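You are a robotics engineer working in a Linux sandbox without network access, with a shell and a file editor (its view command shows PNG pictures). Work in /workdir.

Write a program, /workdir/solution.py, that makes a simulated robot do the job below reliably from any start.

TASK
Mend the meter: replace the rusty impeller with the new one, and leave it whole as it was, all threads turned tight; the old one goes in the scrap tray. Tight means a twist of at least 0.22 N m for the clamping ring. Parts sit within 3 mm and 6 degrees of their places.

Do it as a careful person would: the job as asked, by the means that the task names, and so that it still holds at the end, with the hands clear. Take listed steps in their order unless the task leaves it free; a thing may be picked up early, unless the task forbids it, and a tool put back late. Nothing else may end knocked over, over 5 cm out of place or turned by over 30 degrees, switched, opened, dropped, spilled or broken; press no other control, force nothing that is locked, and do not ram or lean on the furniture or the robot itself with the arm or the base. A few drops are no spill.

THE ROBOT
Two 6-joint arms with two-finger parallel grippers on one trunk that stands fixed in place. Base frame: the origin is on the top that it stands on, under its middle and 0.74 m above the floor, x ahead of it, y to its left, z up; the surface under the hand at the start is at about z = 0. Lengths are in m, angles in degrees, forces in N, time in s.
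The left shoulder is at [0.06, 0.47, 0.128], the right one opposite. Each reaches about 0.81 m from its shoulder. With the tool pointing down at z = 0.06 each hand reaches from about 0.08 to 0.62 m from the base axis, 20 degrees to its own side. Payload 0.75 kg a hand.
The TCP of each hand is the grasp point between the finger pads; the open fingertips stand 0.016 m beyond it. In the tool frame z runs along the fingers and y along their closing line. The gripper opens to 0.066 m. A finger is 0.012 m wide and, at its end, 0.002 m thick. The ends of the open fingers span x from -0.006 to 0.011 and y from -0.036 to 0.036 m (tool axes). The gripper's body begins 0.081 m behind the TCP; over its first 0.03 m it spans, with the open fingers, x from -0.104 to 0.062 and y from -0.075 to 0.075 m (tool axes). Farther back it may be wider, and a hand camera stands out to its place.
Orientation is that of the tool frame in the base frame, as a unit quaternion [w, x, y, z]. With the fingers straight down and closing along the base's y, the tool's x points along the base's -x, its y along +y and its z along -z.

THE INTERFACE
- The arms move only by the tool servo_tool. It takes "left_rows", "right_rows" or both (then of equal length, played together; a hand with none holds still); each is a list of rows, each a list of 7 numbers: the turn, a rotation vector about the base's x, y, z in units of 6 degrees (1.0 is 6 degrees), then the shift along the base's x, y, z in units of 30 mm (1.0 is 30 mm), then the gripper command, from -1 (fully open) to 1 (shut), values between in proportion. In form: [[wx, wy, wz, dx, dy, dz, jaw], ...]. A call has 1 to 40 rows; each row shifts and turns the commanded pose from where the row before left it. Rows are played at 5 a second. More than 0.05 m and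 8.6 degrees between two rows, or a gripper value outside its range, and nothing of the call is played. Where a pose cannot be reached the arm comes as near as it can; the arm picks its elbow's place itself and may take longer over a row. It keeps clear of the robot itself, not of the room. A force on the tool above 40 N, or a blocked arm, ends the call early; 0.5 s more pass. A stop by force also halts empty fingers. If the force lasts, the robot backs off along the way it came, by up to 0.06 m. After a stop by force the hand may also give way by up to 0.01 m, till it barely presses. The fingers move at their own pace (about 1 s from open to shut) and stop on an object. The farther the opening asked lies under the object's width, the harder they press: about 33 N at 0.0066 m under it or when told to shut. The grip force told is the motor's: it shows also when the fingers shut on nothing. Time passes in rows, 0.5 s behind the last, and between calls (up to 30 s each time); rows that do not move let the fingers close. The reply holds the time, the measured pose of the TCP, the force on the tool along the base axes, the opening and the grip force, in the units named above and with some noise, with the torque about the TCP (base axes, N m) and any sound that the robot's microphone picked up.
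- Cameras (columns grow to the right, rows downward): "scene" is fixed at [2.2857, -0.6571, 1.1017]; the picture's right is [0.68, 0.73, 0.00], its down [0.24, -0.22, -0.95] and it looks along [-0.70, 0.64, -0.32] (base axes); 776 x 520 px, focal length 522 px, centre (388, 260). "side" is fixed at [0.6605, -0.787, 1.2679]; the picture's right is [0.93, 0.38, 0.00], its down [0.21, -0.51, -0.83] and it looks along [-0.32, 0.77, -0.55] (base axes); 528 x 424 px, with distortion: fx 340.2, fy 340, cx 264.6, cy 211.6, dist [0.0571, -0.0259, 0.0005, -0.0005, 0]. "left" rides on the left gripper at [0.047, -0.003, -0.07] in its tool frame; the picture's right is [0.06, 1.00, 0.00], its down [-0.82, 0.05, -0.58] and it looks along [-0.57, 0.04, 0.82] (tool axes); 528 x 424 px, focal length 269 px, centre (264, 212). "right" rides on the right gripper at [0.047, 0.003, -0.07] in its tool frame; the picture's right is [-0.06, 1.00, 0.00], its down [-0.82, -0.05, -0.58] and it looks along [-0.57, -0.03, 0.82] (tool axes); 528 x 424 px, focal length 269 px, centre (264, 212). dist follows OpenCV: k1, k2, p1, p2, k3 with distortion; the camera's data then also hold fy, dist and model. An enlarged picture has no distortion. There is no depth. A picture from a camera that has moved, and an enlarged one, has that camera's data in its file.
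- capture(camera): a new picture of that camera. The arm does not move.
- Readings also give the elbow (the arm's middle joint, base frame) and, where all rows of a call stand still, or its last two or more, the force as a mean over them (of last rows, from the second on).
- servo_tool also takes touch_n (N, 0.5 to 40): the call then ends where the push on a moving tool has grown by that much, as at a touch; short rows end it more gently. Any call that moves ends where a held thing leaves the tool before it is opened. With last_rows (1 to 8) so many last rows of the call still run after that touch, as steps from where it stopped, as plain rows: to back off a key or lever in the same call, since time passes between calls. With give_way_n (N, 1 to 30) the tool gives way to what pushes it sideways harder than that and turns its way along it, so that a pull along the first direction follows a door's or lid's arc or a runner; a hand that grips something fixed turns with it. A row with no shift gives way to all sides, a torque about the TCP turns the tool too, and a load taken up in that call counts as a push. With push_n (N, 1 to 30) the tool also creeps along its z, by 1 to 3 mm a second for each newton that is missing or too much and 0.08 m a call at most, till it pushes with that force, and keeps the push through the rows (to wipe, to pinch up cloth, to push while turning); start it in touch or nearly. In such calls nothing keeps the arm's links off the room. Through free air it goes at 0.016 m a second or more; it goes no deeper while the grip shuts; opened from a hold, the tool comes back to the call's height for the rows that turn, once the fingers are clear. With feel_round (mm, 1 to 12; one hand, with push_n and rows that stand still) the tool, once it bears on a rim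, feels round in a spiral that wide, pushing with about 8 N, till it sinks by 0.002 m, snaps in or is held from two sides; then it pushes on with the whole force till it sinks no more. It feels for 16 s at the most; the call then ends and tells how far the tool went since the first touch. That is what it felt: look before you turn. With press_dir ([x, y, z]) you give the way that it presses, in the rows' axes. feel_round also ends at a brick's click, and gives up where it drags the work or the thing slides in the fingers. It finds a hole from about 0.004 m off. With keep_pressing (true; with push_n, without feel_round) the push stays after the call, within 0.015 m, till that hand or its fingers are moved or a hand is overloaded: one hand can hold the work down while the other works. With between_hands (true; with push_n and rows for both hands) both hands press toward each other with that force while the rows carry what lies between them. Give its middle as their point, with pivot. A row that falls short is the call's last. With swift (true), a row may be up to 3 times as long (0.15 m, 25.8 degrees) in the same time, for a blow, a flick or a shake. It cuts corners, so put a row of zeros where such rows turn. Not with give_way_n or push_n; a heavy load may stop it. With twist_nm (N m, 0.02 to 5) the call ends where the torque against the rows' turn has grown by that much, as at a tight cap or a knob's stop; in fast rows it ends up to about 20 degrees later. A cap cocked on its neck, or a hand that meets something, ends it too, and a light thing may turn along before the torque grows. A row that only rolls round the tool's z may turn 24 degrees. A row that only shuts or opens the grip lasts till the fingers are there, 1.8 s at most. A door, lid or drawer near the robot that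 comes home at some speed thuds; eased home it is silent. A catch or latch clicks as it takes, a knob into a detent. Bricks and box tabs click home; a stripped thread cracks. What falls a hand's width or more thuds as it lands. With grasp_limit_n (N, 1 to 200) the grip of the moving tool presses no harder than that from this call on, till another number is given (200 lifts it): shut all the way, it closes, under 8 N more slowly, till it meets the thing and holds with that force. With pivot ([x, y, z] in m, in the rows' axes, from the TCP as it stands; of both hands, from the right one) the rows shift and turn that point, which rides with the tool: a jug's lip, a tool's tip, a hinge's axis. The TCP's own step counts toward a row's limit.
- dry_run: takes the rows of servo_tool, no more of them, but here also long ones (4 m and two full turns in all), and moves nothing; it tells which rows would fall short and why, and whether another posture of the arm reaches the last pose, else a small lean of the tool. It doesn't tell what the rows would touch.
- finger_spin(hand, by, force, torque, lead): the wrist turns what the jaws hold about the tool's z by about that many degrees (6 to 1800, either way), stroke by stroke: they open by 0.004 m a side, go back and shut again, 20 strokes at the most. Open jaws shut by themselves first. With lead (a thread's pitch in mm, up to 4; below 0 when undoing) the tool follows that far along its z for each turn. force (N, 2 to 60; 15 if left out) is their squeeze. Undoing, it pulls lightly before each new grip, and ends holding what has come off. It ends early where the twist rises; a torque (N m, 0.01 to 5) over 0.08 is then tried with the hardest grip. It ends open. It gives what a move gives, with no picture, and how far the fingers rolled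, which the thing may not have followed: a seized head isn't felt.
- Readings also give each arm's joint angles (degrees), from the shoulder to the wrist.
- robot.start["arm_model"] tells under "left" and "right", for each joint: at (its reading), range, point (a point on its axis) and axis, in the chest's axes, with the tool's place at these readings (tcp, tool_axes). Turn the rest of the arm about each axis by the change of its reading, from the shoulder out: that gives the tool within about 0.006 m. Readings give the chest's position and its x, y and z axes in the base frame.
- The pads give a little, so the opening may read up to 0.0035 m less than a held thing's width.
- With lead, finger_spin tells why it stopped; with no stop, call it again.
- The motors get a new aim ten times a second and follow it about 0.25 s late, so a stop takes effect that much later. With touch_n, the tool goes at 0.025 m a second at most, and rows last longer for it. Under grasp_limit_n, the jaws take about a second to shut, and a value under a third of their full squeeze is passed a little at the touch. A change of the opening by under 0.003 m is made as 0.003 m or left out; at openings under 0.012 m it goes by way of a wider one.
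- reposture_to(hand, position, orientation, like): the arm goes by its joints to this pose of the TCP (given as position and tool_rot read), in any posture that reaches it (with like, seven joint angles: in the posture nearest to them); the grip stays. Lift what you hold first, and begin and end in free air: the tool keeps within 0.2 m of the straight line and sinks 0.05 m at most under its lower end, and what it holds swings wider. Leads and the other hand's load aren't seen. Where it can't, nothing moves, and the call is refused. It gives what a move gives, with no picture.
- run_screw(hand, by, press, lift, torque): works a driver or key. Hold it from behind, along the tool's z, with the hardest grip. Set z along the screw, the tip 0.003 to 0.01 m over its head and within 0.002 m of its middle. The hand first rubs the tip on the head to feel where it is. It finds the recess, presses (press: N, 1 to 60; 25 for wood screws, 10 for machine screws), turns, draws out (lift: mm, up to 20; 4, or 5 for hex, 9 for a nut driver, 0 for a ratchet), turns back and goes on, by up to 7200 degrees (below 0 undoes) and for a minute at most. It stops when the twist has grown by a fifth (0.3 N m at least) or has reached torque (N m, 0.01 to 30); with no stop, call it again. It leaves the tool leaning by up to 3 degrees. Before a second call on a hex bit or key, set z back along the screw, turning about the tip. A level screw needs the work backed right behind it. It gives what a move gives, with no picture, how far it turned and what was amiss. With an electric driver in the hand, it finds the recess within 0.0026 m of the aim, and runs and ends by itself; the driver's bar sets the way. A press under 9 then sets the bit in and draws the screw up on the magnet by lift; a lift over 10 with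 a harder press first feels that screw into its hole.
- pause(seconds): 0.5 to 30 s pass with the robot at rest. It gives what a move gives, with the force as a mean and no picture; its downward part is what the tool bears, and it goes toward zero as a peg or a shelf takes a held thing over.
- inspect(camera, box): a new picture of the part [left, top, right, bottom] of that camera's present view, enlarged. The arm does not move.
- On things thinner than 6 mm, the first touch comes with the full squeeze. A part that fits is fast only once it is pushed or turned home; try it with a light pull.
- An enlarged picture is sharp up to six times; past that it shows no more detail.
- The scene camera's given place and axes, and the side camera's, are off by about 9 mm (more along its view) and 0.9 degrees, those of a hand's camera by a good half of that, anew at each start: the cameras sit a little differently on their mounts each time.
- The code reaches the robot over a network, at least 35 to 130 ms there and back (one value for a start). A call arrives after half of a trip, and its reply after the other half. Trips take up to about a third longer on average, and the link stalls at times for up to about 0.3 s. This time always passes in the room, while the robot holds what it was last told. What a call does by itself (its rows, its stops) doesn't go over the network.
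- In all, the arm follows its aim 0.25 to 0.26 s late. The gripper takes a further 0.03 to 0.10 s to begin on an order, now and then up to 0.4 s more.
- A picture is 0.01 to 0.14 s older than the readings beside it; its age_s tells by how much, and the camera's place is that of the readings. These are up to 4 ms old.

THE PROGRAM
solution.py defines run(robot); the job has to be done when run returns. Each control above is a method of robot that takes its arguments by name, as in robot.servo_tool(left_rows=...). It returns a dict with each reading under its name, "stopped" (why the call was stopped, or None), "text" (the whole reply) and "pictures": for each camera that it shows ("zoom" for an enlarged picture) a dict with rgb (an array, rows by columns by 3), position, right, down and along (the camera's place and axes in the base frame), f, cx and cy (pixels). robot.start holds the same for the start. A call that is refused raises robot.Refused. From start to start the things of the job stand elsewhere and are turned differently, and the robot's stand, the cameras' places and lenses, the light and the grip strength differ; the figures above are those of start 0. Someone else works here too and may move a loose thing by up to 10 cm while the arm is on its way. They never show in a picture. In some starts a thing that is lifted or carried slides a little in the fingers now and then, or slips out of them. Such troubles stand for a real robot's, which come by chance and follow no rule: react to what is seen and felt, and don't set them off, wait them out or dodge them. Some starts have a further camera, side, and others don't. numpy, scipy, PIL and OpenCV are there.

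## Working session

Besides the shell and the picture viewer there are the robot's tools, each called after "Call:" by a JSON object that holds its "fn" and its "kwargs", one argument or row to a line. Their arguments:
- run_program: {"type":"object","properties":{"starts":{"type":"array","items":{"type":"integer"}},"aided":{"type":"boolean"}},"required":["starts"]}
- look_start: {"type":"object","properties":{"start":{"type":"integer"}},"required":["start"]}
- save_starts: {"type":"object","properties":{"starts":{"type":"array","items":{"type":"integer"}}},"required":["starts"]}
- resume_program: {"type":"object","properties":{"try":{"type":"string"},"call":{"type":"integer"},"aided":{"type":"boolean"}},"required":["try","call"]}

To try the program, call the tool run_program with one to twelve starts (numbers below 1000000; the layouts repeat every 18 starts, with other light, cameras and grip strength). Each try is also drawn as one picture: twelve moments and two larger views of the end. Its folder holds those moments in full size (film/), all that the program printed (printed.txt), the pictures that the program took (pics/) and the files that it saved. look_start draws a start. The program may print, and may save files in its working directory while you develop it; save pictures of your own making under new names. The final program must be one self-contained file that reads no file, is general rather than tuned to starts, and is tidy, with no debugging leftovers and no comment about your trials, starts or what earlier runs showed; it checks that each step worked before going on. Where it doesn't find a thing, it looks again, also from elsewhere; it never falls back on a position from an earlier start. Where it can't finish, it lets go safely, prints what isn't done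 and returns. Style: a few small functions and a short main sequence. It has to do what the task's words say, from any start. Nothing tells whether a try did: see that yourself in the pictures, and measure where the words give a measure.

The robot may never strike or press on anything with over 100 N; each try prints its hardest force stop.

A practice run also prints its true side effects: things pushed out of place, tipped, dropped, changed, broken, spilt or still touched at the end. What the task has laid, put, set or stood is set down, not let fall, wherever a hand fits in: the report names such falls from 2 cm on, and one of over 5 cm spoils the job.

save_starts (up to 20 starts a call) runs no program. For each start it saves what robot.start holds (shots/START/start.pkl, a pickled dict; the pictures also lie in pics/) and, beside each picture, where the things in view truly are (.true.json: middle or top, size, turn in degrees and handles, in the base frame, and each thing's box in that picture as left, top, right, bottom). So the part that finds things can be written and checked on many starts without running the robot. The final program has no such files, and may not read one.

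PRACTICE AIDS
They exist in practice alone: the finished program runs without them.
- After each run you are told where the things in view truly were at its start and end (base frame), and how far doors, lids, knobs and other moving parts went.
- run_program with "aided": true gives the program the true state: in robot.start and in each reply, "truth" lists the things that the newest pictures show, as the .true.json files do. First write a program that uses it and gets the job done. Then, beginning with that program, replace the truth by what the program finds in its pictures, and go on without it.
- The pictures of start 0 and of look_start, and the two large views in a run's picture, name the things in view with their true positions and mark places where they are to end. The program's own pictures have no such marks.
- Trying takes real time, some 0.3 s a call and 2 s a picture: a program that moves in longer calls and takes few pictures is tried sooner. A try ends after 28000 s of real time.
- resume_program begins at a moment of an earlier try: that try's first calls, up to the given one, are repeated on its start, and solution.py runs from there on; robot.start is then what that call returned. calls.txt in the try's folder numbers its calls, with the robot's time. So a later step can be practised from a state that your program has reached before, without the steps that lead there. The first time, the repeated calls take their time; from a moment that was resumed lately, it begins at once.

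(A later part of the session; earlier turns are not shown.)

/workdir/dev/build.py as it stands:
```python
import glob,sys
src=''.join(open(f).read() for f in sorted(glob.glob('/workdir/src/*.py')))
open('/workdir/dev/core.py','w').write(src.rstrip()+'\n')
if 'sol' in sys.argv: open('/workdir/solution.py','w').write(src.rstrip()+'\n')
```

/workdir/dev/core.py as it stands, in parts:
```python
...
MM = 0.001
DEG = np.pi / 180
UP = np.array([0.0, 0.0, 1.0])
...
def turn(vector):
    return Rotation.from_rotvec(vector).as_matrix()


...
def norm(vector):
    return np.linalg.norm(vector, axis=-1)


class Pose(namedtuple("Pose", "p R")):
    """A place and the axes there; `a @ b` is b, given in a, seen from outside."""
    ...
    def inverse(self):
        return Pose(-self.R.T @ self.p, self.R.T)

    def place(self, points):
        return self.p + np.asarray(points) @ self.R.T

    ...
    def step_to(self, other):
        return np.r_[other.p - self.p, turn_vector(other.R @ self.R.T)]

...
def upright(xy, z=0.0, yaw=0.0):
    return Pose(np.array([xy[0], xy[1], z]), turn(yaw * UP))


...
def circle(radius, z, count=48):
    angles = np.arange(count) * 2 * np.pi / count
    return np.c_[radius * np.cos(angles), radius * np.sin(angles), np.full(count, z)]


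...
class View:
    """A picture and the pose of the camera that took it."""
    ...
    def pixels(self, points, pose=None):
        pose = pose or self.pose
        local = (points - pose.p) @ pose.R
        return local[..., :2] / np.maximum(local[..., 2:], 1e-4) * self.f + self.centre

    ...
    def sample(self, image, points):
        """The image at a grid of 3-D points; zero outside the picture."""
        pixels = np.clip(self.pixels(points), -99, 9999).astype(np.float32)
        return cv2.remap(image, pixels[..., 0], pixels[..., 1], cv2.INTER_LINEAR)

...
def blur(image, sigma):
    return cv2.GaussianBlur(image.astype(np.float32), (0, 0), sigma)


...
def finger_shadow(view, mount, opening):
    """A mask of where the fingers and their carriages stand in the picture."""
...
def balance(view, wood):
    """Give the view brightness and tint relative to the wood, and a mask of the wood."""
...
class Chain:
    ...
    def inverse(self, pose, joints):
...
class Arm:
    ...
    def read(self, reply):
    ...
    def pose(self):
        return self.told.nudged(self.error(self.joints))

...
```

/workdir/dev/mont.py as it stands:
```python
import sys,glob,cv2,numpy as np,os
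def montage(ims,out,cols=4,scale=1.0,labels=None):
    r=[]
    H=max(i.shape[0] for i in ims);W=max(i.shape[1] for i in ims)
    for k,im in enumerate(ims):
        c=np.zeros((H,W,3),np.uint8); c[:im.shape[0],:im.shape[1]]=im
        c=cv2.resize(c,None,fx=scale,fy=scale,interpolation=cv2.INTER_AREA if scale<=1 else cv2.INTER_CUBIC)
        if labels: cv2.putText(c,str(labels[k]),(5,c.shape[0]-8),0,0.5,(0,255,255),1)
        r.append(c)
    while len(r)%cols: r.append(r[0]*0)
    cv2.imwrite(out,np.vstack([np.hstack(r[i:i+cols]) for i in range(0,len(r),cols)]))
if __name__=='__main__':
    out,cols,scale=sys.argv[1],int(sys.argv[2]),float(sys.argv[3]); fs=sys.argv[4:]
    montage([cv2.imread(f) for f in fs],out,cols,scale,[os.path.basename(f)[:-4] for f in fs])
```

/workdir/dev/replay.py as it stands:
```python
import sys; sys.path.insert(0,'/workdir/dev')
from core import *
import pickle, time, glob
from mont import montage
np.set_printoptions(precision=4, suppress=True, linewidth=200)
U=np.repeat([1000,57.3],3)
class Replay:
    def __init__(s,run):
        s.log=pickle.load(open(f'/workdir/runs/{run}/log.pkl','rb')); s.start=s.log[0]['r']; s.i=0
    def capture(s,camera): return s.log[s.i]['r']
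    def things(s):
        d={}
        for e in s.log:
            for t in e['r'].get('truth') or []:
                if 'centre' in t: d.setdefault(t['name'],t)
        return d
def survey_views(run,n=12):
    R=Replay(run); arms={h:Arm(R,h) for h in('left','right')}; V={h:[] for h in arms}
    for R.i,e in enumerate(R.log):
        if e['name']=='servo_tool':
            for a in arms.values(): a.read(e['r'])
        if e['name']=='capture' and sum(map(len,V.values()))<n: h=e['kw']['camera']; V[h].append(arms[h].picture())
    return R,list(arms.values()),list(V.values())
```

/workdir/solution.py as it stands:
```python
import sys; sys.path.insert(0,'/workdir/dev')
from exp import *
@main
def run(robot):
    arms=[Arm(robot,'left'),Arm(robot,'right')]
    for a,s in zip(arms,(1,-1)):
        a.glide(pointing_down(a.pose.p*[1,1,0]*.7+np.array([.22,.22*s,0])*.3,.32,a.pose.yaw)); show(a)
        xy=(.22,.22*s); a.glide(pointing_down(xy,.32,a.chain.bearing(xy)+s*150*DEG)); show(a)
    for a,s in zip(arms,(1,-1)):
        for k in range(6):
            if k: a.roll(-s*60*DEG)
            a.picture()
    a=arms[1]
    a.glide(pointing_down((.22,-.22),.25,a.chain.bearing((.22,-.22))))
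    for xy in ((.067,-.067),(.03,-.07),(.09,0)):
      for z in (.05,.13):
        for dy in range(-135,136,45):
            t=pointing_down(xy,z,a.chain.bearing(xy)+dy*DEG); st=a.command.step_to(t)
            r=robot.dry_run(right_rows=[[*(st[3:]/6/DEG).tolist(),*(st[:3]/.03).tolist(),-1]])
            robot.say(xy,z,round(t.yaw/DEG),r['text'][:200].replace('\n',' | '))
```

View /workdir/my/t.png

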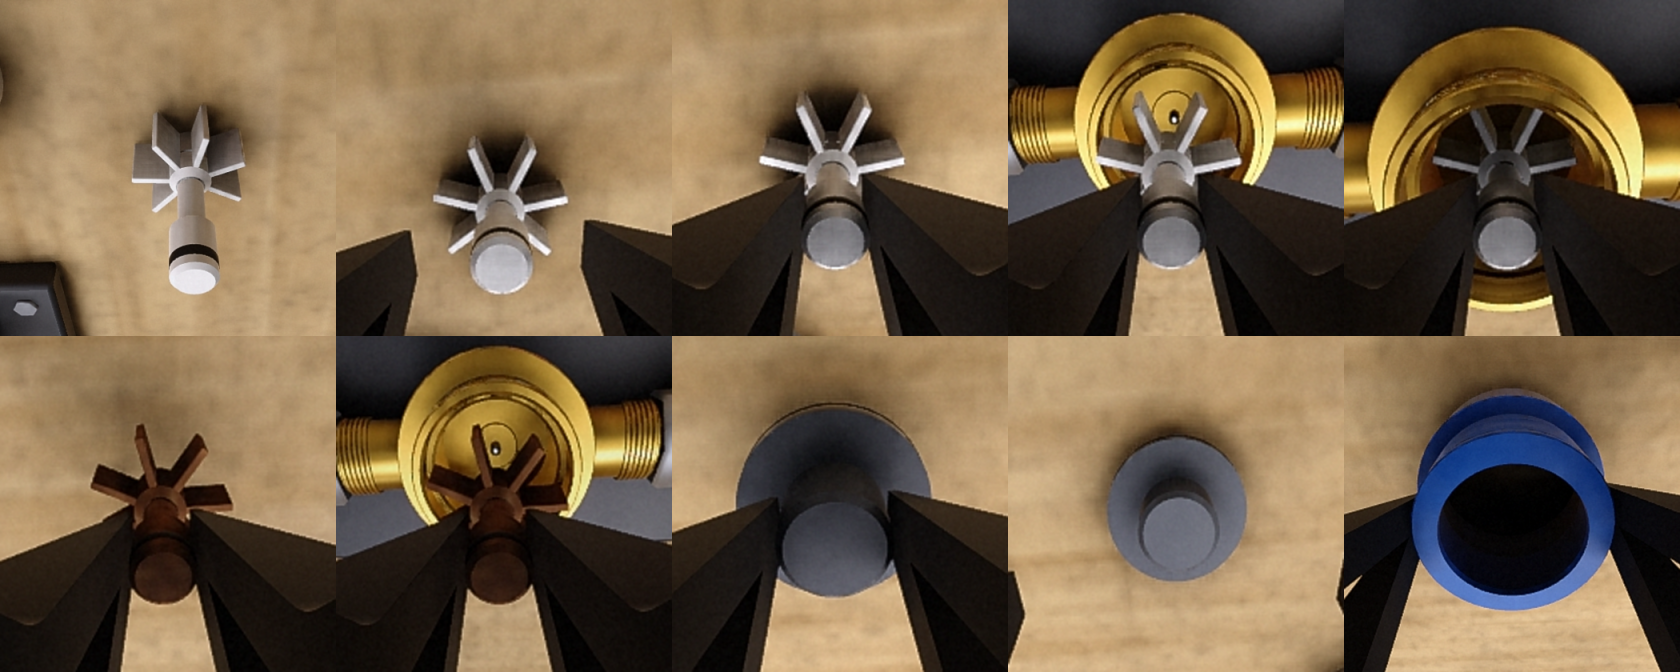

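```bash
cd /workdir/dev; cat > data.py <<'EOF'
from replay import *
NAMES={'meter hood':'hood','meter register':'register','clamping ring':'ring','sealing plate':'plate','new impeller':'new impeller','rusty impeller':'rusty impeller'}
HEIGHT={'hood':.054,'register':.026,'ring':.016,'plate':.028,'new impeller':.05,'rusty impeller':.05}
def labelled(runs):
    for run in runs:
        L=pickle.load(open(f'/workdir/runs/{run}/log.pkl','rb'))
        for i,e in enumerate(L):
            if 'pose' not in e: continue
            h=e['kw']['camera']; v=View(e['r']['pictures'][h],Pose(*e['pose'])); balance(v,e['wood']); m=Pose(*e['mount'])
            v.opening=e['last'].get(h+'_grip_width',.066); v.holding=e['last'].get(h+'_grasp_force',0)>5
            v.clear=1-finger_shadow(v,m,v.opening); v.tool=v.pose@m.inverse(); v.tag=f'{run[:3]}.{run[9:]}:{i}'; v.extra=e
            v.things={NAMES[t['name']]:t for t in e['r'].get('truth') or [] if t['name'] in NAMES}
            yield v
RUNS0=[f'{r:03d}_start0' for r in (7,10,11,12,13,17,18)]
EOF
python3 - <<'EOF'
from data import *
S={}
for v in labelled(RUNS0):
    for n,t in v.things.items():
        c=np.array(t['centre']); top=c+[0,0,HEIGHT[n]/2]
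        if t['tilt']>3 or norm(c[:2]-v.tool.p[:2])>.12: continue
        if np.hypot(c[0]-.245,c[1])<.01 and c[2]<.09 and n!='hood': continue
        r={'hood':.025,'register':.021,'ring':.022,'plate':.007}.get(n,.003)
        P=(top+circle(r,0,40))[None]; ok=v.sample(v.clear,P)[0]>0
        if ok.sum()<10: continue
        X=np.c_[v.sample(v.light,P)[0],v.sample(v.tint,P)[0]][ok]
        S.setdefault((n,v.holding and norm(c[:2]-v.tool.p[:2])<.01),[]).append(X)
for k,X in sorted(S.items()):
    A=np.vstack(X); print(k,len(X),'light',np.percentile(A[:,0],[2,50,98]).round(2),'r',np.percentile(A[:,1],[2,50,98]).round(2),'b',np.percentile(A[:,2],[2,50,98]).round(2))
for X in S[('ring',False)]: print(np.percentile(X,[10,50,90],axis=0).T.round(2).ravel())
EOF
```

```text
('hood', False) 2 light [-0.65 -0.26 -0.14] r [-0.78 -0.34 -0.27] b [0.37 0.42 0.6 ]
('hood', np.True_) 7 light [-1.18 -0.38 -0.24] r [-1.07 -0.29 -0.19] b [0.33 0.4  0.75]
('new impeller', False) 3 light [0.18 0.38 0.46] r [0.02 0.02 0.02] b [-0.03 -0.02 -0.01]
('new impeller', np.True_) 2 light [-0.33 -0.22 -0.07] r [0.02 0.02 0.03] b [-0.02 -0.01  0.  ]
('plate', False) 5 light [-0.59 -0.42 -0.36] r [-0.02 -0.01  0.  ] b [0.04 0.06 0.08]
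('plate', np.True_) 4 light [-1.09 -0.86 -0.49] r [-0.02  0.    0.02] b [0.05 0.07 0.09]
('register', False) 9 light [0.28 0.41 0.5 ] r [-0.    0.01  0.04] b [-0.07 -0.03 -0.02]
('register', np.True_) 4 light [-0.12  0.27  0.49] r [0.02 0.02 0.03] b [-0.03 -0.02 -0.  ]
('ring', False) 4 light [-0.26  0.3   0.42] r [0.   0.05 0.24] b [-0.98 -0.53 -0.31]
('ring', np.True_) 3 light [-1.07 -0.05  0.39] r [0.01 0.22 0.38] b [-1.33 -0.88 -0.4 ]
('rusty impeller', False) 1 light [-0.67 -0.6  -0.44] r [0.38 0.44 0.46] b [-0.55 -0.52 -0.48]
('rusty impeller', np.True_) 3 light [-1.83 -1.67 -1.45] r [0.51 0.55 0.6 ] b [-0.5  -0.44 -0.39]
[-0.    0.37  0.4   0.01  0.03  0.21 -0.85 -0.51 -0.35]
[ 0.24  0.3   0.3   0.01  0.01  0.07 -0.61 -0.44 -0.31]
[-0.07  0.34  0.42  0.    0.08  0.22 -0.89 -0.54 -0.45]
[-0.17  0.3   0.39  0.02  0.11  0.23 -0.94 -0.58 -0.47]
```

```bash
cd /workdir; cat > src/35_parts.py <<'EOF'


# ------------------------------------------------------------------ the parts

COLOURS = {
    "blue": lambda light, red, blue: (red < -0.12) & (blue > 0.22),
    "red": lambda light, red, blue: (red > 0.8) & (blue > -0.4),
    "white": lambda light, red, blue: (abs(red) < 0.1) & (abs(blue) < 0.15) & (light > -0.45),
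    "slate": lambda light, red, blue: (abs(red) < 0.12) & (blue > -0.08) & (blue < 0.25) & (light < -0.15),
    "brass": lambda light, red, blue: blue < -0.17 - 2.3 * abs(red),
    "rust": lambda light, red, blue: (red > 0.33) & (red < 0.8) & (blue > -0.2 - 1.1 * red) & (light < -0.25),
}


def coloured(view, colour):
    return COLOURS[colour](view.light, view.tint[..., 0], view.tint[..., 1]).astype(np.float32)


def rim(radius, z, count=40):
    """Short strokes, as pairs of points, round a circle."""
    points = circle(radius, z, count)
    return np.stack([points, points + np.cross(UP, points) / radius], axis=1)


def vanes(radius, top, thickness):
    """Short strokes along the upper and outer edges of seven vanes."""
    one = [[[r, side * thickness / 2, top], [r + 1, side * thickness / 2, top]]
           for r in np.linspace(7, radius - 1, 4) for side in (-1, 1)]
    one += [[[radius, -0.5, top], [radius, 0.5, top]]] * 2
    return np.vstack([np.array(one) @ turn(k * 2 * np.pi / 7 * UP).T for k in range(7)])


class Part:
    """A round part. Its own origin is the point on its axis where the TCP grips it.

    Sizes are given in mm over the part's foot: `drums` (radius, bottom, top) fill
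    it out, `edges` show in pictures, and the circle `face` has its colour.
    """

    def __init__(self, name, colour, drums, edges, face, grip, seat, opening):
        self.name, self.colour = name, colour
        self.drums = (np.array(drums) - [0, grip, grip]) * MM
        self.edges = (np.vstack(edges) - grip * UP) * MM
        self.face = (circle(*face, 24) - grip * UP) * MM
        self.width = 2 * self.drums[-1, 0]
        self.grip, self.seat, self.opening = grip * MM, (seat + grip) * MM, opening * MM
        self.pose = None

    def shows(self, points, eye):
        """Which of the part's own points its drums leave in sight of an eye."""
        seen = np.ones(len(points), bool)
        for radius, bottom, top in self.drums:
            for z in np.linspace(bottom, top, 6):
                share = (z - points[:, 2:]) / (eye[2] - points[:, 2:])
                seen &= (share[:, 0] < 0.004) | (norm((points + share * (eye - points))[:, :2]) > radius - 0.1 * MM)
        return seen


def make_parts():
    def impeller(name, colour):
        edges = [rim(5.8, 50, 28), rim(6, 42, 16), vanes(17.8, 16, 1.6)]
        return Part(name, colour, [(4, 16, 34), (6, 34, 50)], edges, (3, 50), 52, 28, 32)

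    return [
        Part("hood", "blue", [(32.5, 0, 27), (28, 27, 54)],
             [rim(28, 54), rim(21, 54), rim(32.5, 27), rim(32.5, 0)], (24.5, 54), 50, 50, 66),
        Part("register", "white", [(24, 0, 26)], [rim(24, 26, 60), rim(24, 0, 60)], (21.5, 26), 23, 74, 66),
        Part("ring", "brass", [(29, 0, 16)], [rim(28.6, 16, 60), rim(15.4, 16), rim(28.6, 0, 60)], (22, 16), 19, 58, 66),
        Part("plate", "slate", [(21.5, 0, 6), (11, 6, 28)],
             [rim(11, 28), rim(21.5, 6, 60), rim(21.5, 0, 60)], (7, 28), 32, 56, 44),
        impeller("rusty impeller", "rust"),
        impeller("new impeller", "white"),
    ]


def slopes(view, sigma):
    """The products of the picture's slopes across and down, summed over its colours."""
    logs = np.log(blur(view.rgb, sigma) + 12) * sigma
    down, across = np.gradient(logs, axis=(0, 1))
    return np.dstack([(across * across).sum(axis=2), (across * down).sum(axis=2), (down * down).sum(axis=2)])


def likeness(view, part, guess, steps, images):
    """How well the picture shows the part at each of many steps from a pose: edges, colour."""
    spins = Rotation.from_rotvec(steps[:, 3:] * [1, 1, 0]) * Rotation.from_rotvec(steps[:, 3:] * UP)
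    axes = guess.R @ spins.as_matrix()

    def placed(points):
        return guess.place(steps[:, :3])[:, None] + points @ axes.transpose(0, 2, 1)

    edges = part.edges[part.shows(part.edges[:, 0], guess.inverse().place(view.pose.p))]
    starts = placed(edges[:, 0])
    along = view.pixels(placed(edges[:, 1])) - view.pixels(starts)
    x, y = np.moveaxis(along / (norm(along)[..., None] + 1e-9), -1, 0)
    xx, xy, yy = np.moveaxis(view.sample(images[0], starts), -1, 0)
    across = np.sqrt(abs(y * y * xx - 2 * x * y * xy + x * x * yy))
    lengthwise = np.sqrt(abs(x * x * xx + 2 * x * y * xy + y * y * yy))
    strength = (across - lengthwise) / (across + lengthwise + 0.05)
    scores = []
    for values, points in (strength, starts), (view.sample(images[1], placed(part.face)), placed(part.face)):
        clear = view.sample(view.clear, points)
        scores.append((values * clear).sum(axis=1) / np.maximum(clear.sum(axis=1), 0.3 * clear.shape[1]))
    return np.array(scores)


def fit_part(view, part, guess, spread):
    """The likeliest pose within about `spread` of a guess, in the guess's axes, and its likeness."""
    random = np.random.default_rng(0)
    colour = blur(coloured(view, part.colour), 1.5)
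    steps, kept = random.uniform(-1, 1, (3000, 6)) * spread, np.zeros((1, 6))
    for sigma, shrink in (2.5, 0.2), (2.0, 0.12), (1.5, 0.07), (1.0, 0.04), (1.0, 0.02), (1.0, 0.01):
        steps = np.vstack([kept, steps])
        scores = likeness(view, part, guess, steps, (slopes(view, sigma), colour))
        worth = scores[0] + 0.3 * scores[1] - 0.01 * norm(steps[:, :5] / (spread[:5] + 1e-9)) ** 2
        order = np.argsort(-worth)
        kept = steps[order[:int(4 + 200 * shrink)]]
        steps = kept[random.integers(len(kept), size=1200)] + random.normal(size=(1200, 6)) * spread * shrink
    best = kept[0]
    return guess @ Pose(best[:3], turn(best[3:] * [1, 1, 0]) @ turn(best[3:] * UP)), scores[:, order[0]]
EOF
python3 dev/build.py; cd dev; cat >> data.py <<'EOF'
PARTS={p.name:p for p in make_parts()}
def true_pose(p,t): return upright(t['centre'],t['centre'][2]-HEIGHT[p.name]/2+p.grip,t['yaw']*DEG)
def draw(v,p,pose,r=None,size=300):
    c=v.pixels(pose.place([0,0,-p.grip/2])); r=r or 1.5*v.f*.034/norm(pose.p-v.pose.p); k=size/2/r
    im=cv2.warpAffine(v.rgb[...,::-1]*(.6+.4*v.clear[...,None]),np.array([[k,0,size/2-k*c[0]],[0,k,size/2-k*c[1]]]),(size,size),flags=cv2.INTER_CUBIC).clip(0,255).astype(np.uint8)
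    P=p.edges[:,0]; P=P[p.shows(P,pose.inverse().place(v.pose.p))]
    for q in (v.pixels(pose.place(P))-c)*k+size/2: cv2.circle(im,(int(q[0]*16),int(q[1]*16)),14,(0,255,0),-1,cv2.LINE_AA,4)
    return im
EOF
cat > pf1.py <<'EOF'
from data import *
ims=[];labs=[];cnt={}
for v in labelled(RUNS0):
    for n,t in v.things.items():
        p=PARTS[n]; T=true_pose(p,t); d=norm(T.p[:2]-v.tool.p[:2]); held=v.holding and d<.01
        if t['tilt']>3 or d>.08 or (np.hypot(T.p[0]-.245,T.p[1])<.01 and abs(T.p[2]-p.seat)<.008): continue
        cnt[n,held]=cnt.get((n,held),0)+1
        if cnt[n,held]>3: continue
        sp=np.r_[5*MM,5*MM,0,0,0,26*DEG*('imp' in n)] if not held else np.r_[4*MM,4*MM,4*MM,0,0,26*DEG*('imp' in n)]
        t0=time.time(); P,sc=fit_part(v,p,T,sp)
        print(v.tag,n,held,np.round(T.step_to(P)*U,1),sc.round(2),'%.2f'%(time.time()-t0)); ims.append(draw(v,p,P)); labs.append(v.tag)
montage(ims,'/workdir/my/t.png',7,.9,labs)
EOF
python3 pf1.py
```

```text
007.0:40 register True [ 0.6 -0.1 -2.7  0.   0.   0. ] [0.54 1.  ] 0.26
007.0:43 register True [ 0.6  0.8 -2.1  0.   0.   0. ] [0.62 1.  ] 0.25
007.0:50 register False [0.1 1.3 0.  0.  0.  0. ] [0.7  0.99] 0.29
011.0:8 ring True [-0.2  1.2 -0.1  0.   0.   0. ] [0.43 1.  ] 0.36
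011.0:12 ring False [-0.4  0.5  0.   0.   0.   0. ] [0.52 1.  ] 0.31
011.0:34 plate True [ 0.7  0.4 -1.6  0.   0.   0. ] [0.48 1.  ] 0.34
011.0:37 plate True [ 0.4  1.7 -0.1  0.   0.   0. ] [0.52 1.  ] 0.36
011.0:42 plate True [-0.5  0.8  0.9  0.   0.   0. ] [0.49 1.  ] 0.31
011.0:46 plate False [1.3 1.4 0.  0.  0.  0. ] [0.54 1.  ] 0.32
012.0:14 rusty impeller True [-0.3 -0.3  0.   0.   0.   0.5] [0.54 1.  ] 0.24
012.0:17 rusty impeller True [-0.8  1.6  1.3  0.   0.   1.9] [0.54 1.  ] 0.24
012.0:22 rusty impeller True [0.3 1.2 0.6 0.  0.  0.5] [0.58 1.  ] 0.24
012.0:27 rusty impeller False [-0.6  0.8  0.   0.   0.   0.2] [0.51 1.  ] 0.26
012.0:38 plate False [1.  2.2 0.  0.  0.  0. ] [0.41 1.  ] 0.25
012.0:42 new impeller False [0.3 0.4 0.  0.  0.  0.7] [0.63 1.  ] 0.27
012.0:46 new impeller False [0.2 0.7 0.  0.  0.  0.8] [0.62 1.  ] 0.25
012.0:49 new impeller True [-0.   1.3  0.6  0.   0.   1.2] [0.63 1.  ] 0.27
012.0:53 new impeller True [-0.6 -0.5  0.9  0.   0.   1.8] [0.55 1.  ] 0.25
013.0:4 plate False [1.3 1.4 0.  0.  0.  0. ] [0.55 1.  ] 0.32
013.0:28 ring False [-0.4  0.7  0.   0.   0.   0. ] [0.54 1.  ] 0.28
013.0:32 ring False [-0.6  0.5  0.   0.   0.   0. ] [0.43 1.  ] 0.27
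013.0:34 ring True [-0.8  1.1  0.3  0.   0.   0. ] [0.46 1.  ] 0.30
013.0:38 ring True [-0.1 -0.7 -0.6  0.   0.   0. ] [0.34 1.  ] 0.31
018.0:7 register False [0.1 1.3 0.  0.  0.  0. ] [0.71 0.99] 0.24
018.0:13 register True [ 0.5  1.3 -1.3  0.   0.   0. ] [0.64 1.  ] 0.25
018.0:30 hood False [-0.8  0.9  0.   0.   0.   0. ] [0.72 1.  ] 0.29
018.0:36 hood True [-0.5  1.3 -1.   0.   0.   0. ] [0.76 1.  ] 0.29
018.0:40 hood True [-0.1  0.4 -1.5  0.   0.   0. ] [0.71 1.  ] 0.29
018.0:45 hood True [ 0.7  0.6 -1.3  0.   0.   0. ] [0.71 1.  ] 0.28
```

View /workdir/my/t.png

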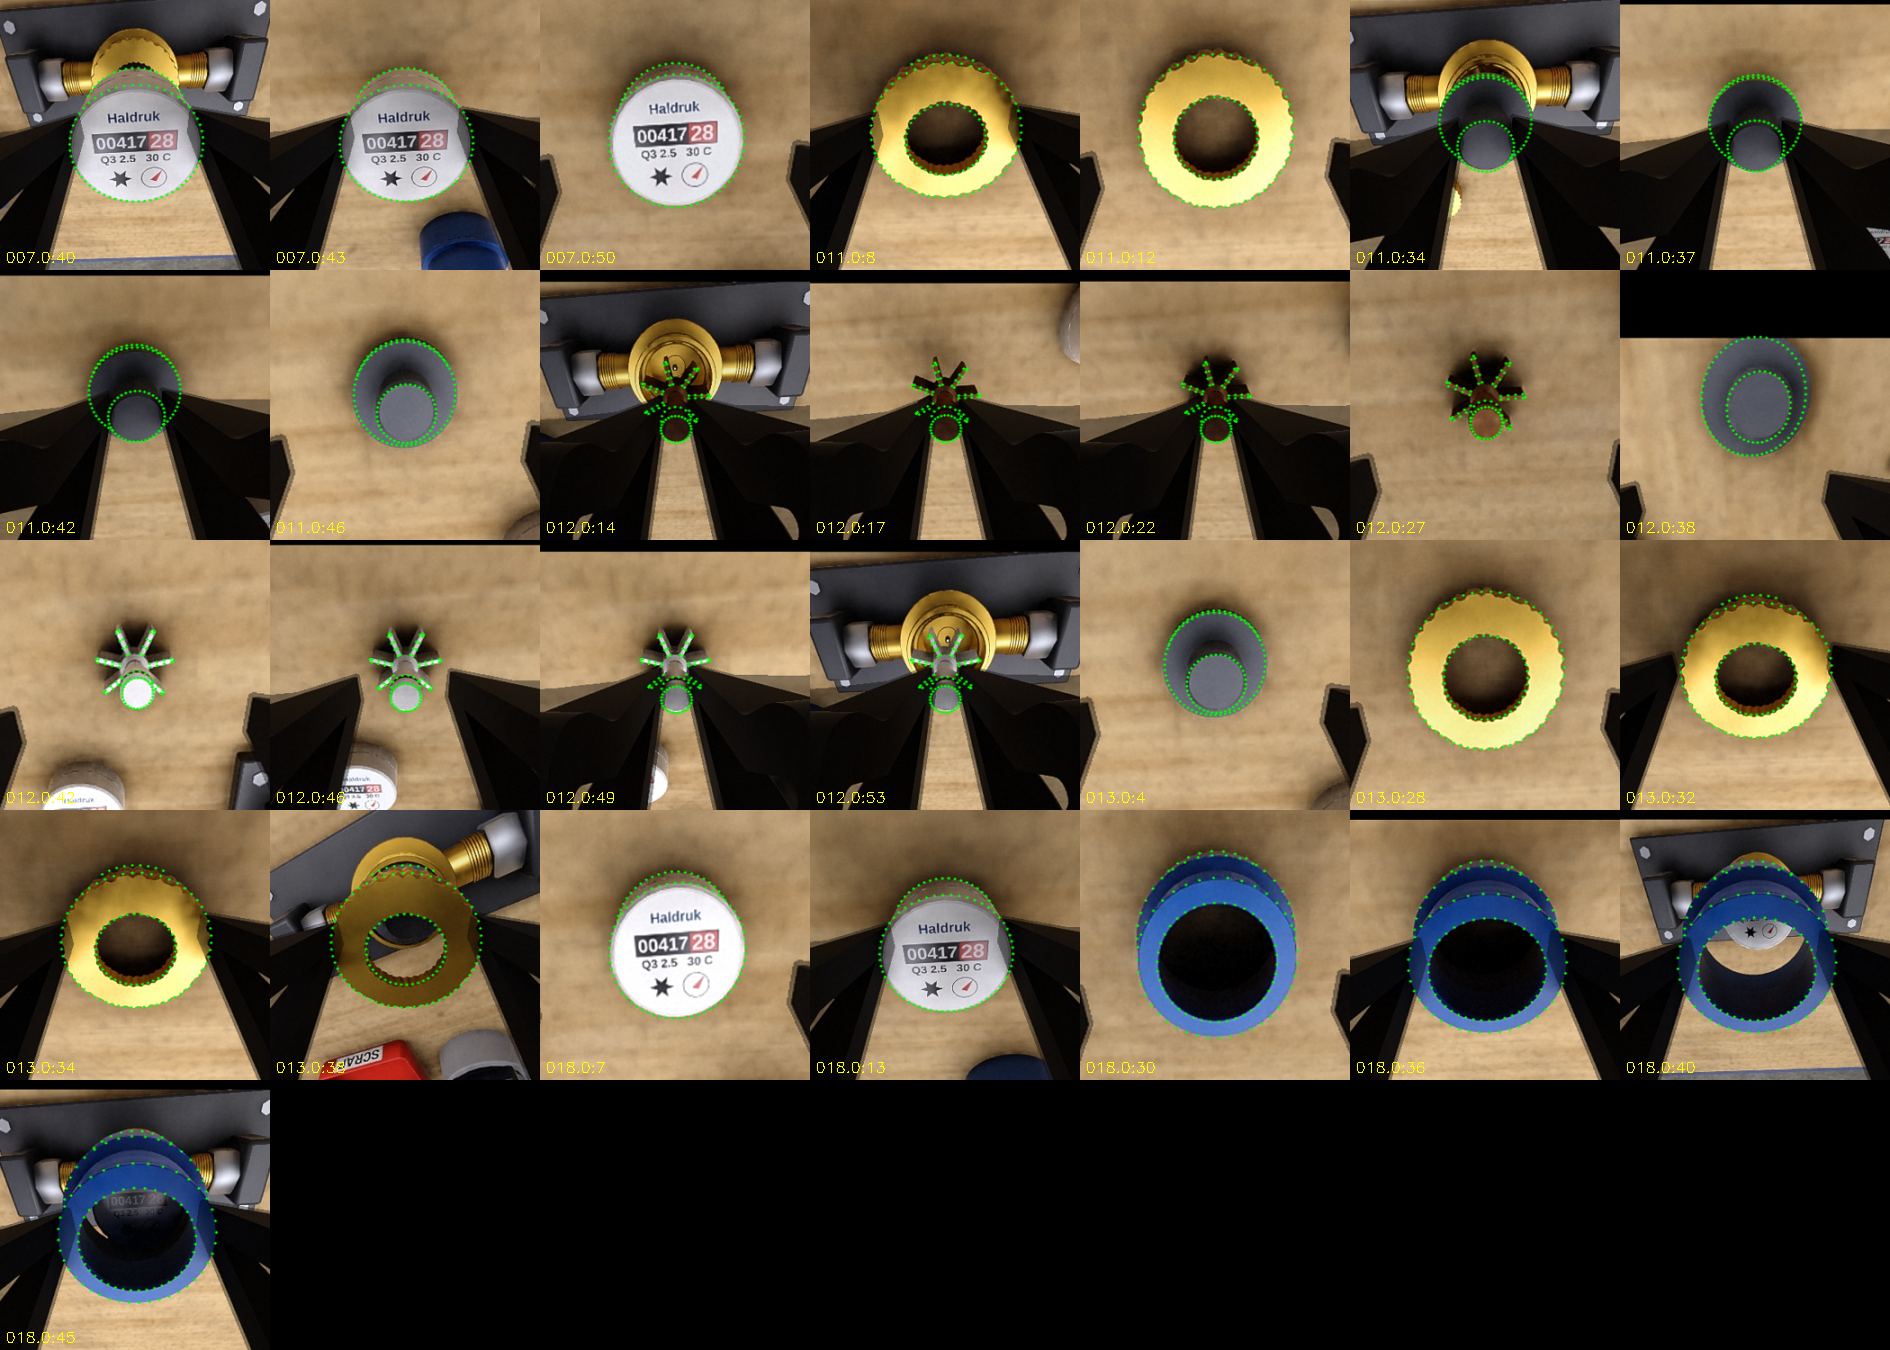

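```bash
cd /workdir/dev; cat > pf2.py <<'EOF'
from data import *
import copy
G={'hood':[[28,54],[21,54],[32.5,27],[32.5,0]],'register':[[24,26],[24,0]],'ring':[[28.6,16],[15.4,16],[28.6,0]],'plate':[[11,28],[21.5,6],[21.5,0]],'new impeller':[[5.8,50],[6,42],[17.8,16,1.6]],'rusty impeller':[[5.8,50],[6,42],[17.8,16,1.6]]}
D={}
for v in labelled(RUNS0):
    for n,t in v.things.items():
        p=PARTS[n]; T=true_pose(p,t); d=norm(T.p[:2]-v.tool.p[:2])
        if t['tilt']>1 or d>.14 or (np.hypot(T.p[0]-.245,T.p[1])<.01 and abs(T.p[2]-p.seat)<.008): continue
        if v.sample(v.clear,T.place(p.edges[:,0])[None]).mean()<.6: continue
        D.setdefault(n,[]).append([v,T,(slopes(v,.8),v.light)])
mk=lambda g:(rim(*g,60) if len(g)==2 else vanes(*g))
for n,g in G.items():
    p=PARTS[n]
    for it in range(2):
        p.edges=(np.vstack([mk(x) for x in g])-p.grip/MM*UP)*MM
        for d in D[n]: d[1]=fit_part(d[0],p,d[1],np.r_[2*MM,2*MM,0,0,0,4*DEG*('imp' in n)])[0]
        for x in g:
            q=copy.copy(p); best=(-1,)
            for dr in np.arange(-1.2,1.21,.2):
                for dz in ([0] if x[1] in(0,HEIGHT[n]*1000) else np.arange(-6,6.1,1)):
                    y=[x[0]+dr,x[1]+dz,*x[2:]]; q.edges=(mk(y)-p.grip/MM*UP)*MM
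                    q.drums=p.drums-[1.3*MM,0,0]*(p.drums[:,2:]<=y[1]*MM-p.grip+7*MM)
                    s=np.mean([likeness(v,q,T,np.zeros((1,6)),im)[0,0] for v,T,im in D[n]])
                    if s>best[0]: best=(s,y)
            x[:]=[round(float(k),1) for k in best[1]]
            if it: print(n,len(D[n]),x,round(best[0],2))
EOF
python3 pf2.py
```

```text
Traceback (most recent call last):
  File "/workdir/dev/pf2.py", line 23, in <module>
    s=np.mean([likeness(v,q,T,np.zeros((1,6)),im)[0,0] for v,T,im in D[n]])
               ~~~~~~~~^^^^^^^^^^^^^^^^^^^^^^^^^^
  File "/workdir/dev/core.py", line 443, in likeness
    xx, xy, yy = np.moveaxis(view.sample(images[0], starts), -1, 0)
                             ~~~~~~~~~~~^^^^^^^^^^^^^^^^^^^
  File "/workdir/dev/core.py", line 110, in sample
    return cv2.remap(image, pixels[..., 0], pixels[..., 1], cv2.INTER_LINEAR)
           ~~~~~~~~~^^^^^^^^^^^^^^^^^^^^^^^^^^^^^^^^^^^^^^^^^^^^^^^^^^^^^^^^^
cv2.error: OpenCV(4.12.0) /io/opencv/modules/imgproc/src/imgwarp.cpp:1703: error: (-215:Assertion failed) !_map1.empty() in function 'remap'
```

```bash
cd /workdir/dev; python3 - <<'EOF'
s=open('pf2.py').read()
s=s.replace("s=np.mean([likeness(v,q,T,np.zeros((1,6)),im)[0,0] for v,T,im in D[n]])","s=np.mean([likeness(v,q,T,np.zeros((1,6)),im)[0,0] if q.shows(q.edges[:,0],T.inverse().place(v.pose.p)).any() else 0 for v,T,im in D[n]])")
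open('pf2.py','w').write(s)
EOF
python3 pf2.py
```

```text
hood 7 [27.4, 54.0] 0.7
hood 7 [20.6, 54.0] 0.83
hood 7 [32.1, 28.0] 0.6
hood 7 [32.3, 0.0] 0.67
register 10 [22.6, 26.0] 0.62
register 10 [23.8, 0.0] 0.58
ring 11 [28.0, 16.0] 0.48
ring 11 [16.0, 16.0] 0.66
ring 11 [28.8, 0.0] 0.48
plate 9 [10.2, 28.0] 0.51
plate 9 [21.9, 8.0] 0.61
plate 9 [21.9, 0.0] 0.42
new impeller 4 [5.6, 50.0] 0.55
new impeller 4 [5.8, 43.0] 0.73
new impeller 4 [17.8, 16.0, 1.6] 0.61
rusty impeller 5 [5.4, 50.0] 0.61
rusty impeller 5 [6.8, 47.0] 0.58
rusty impeller 5 [17.8, 15.0, 1.6] 0.57
```

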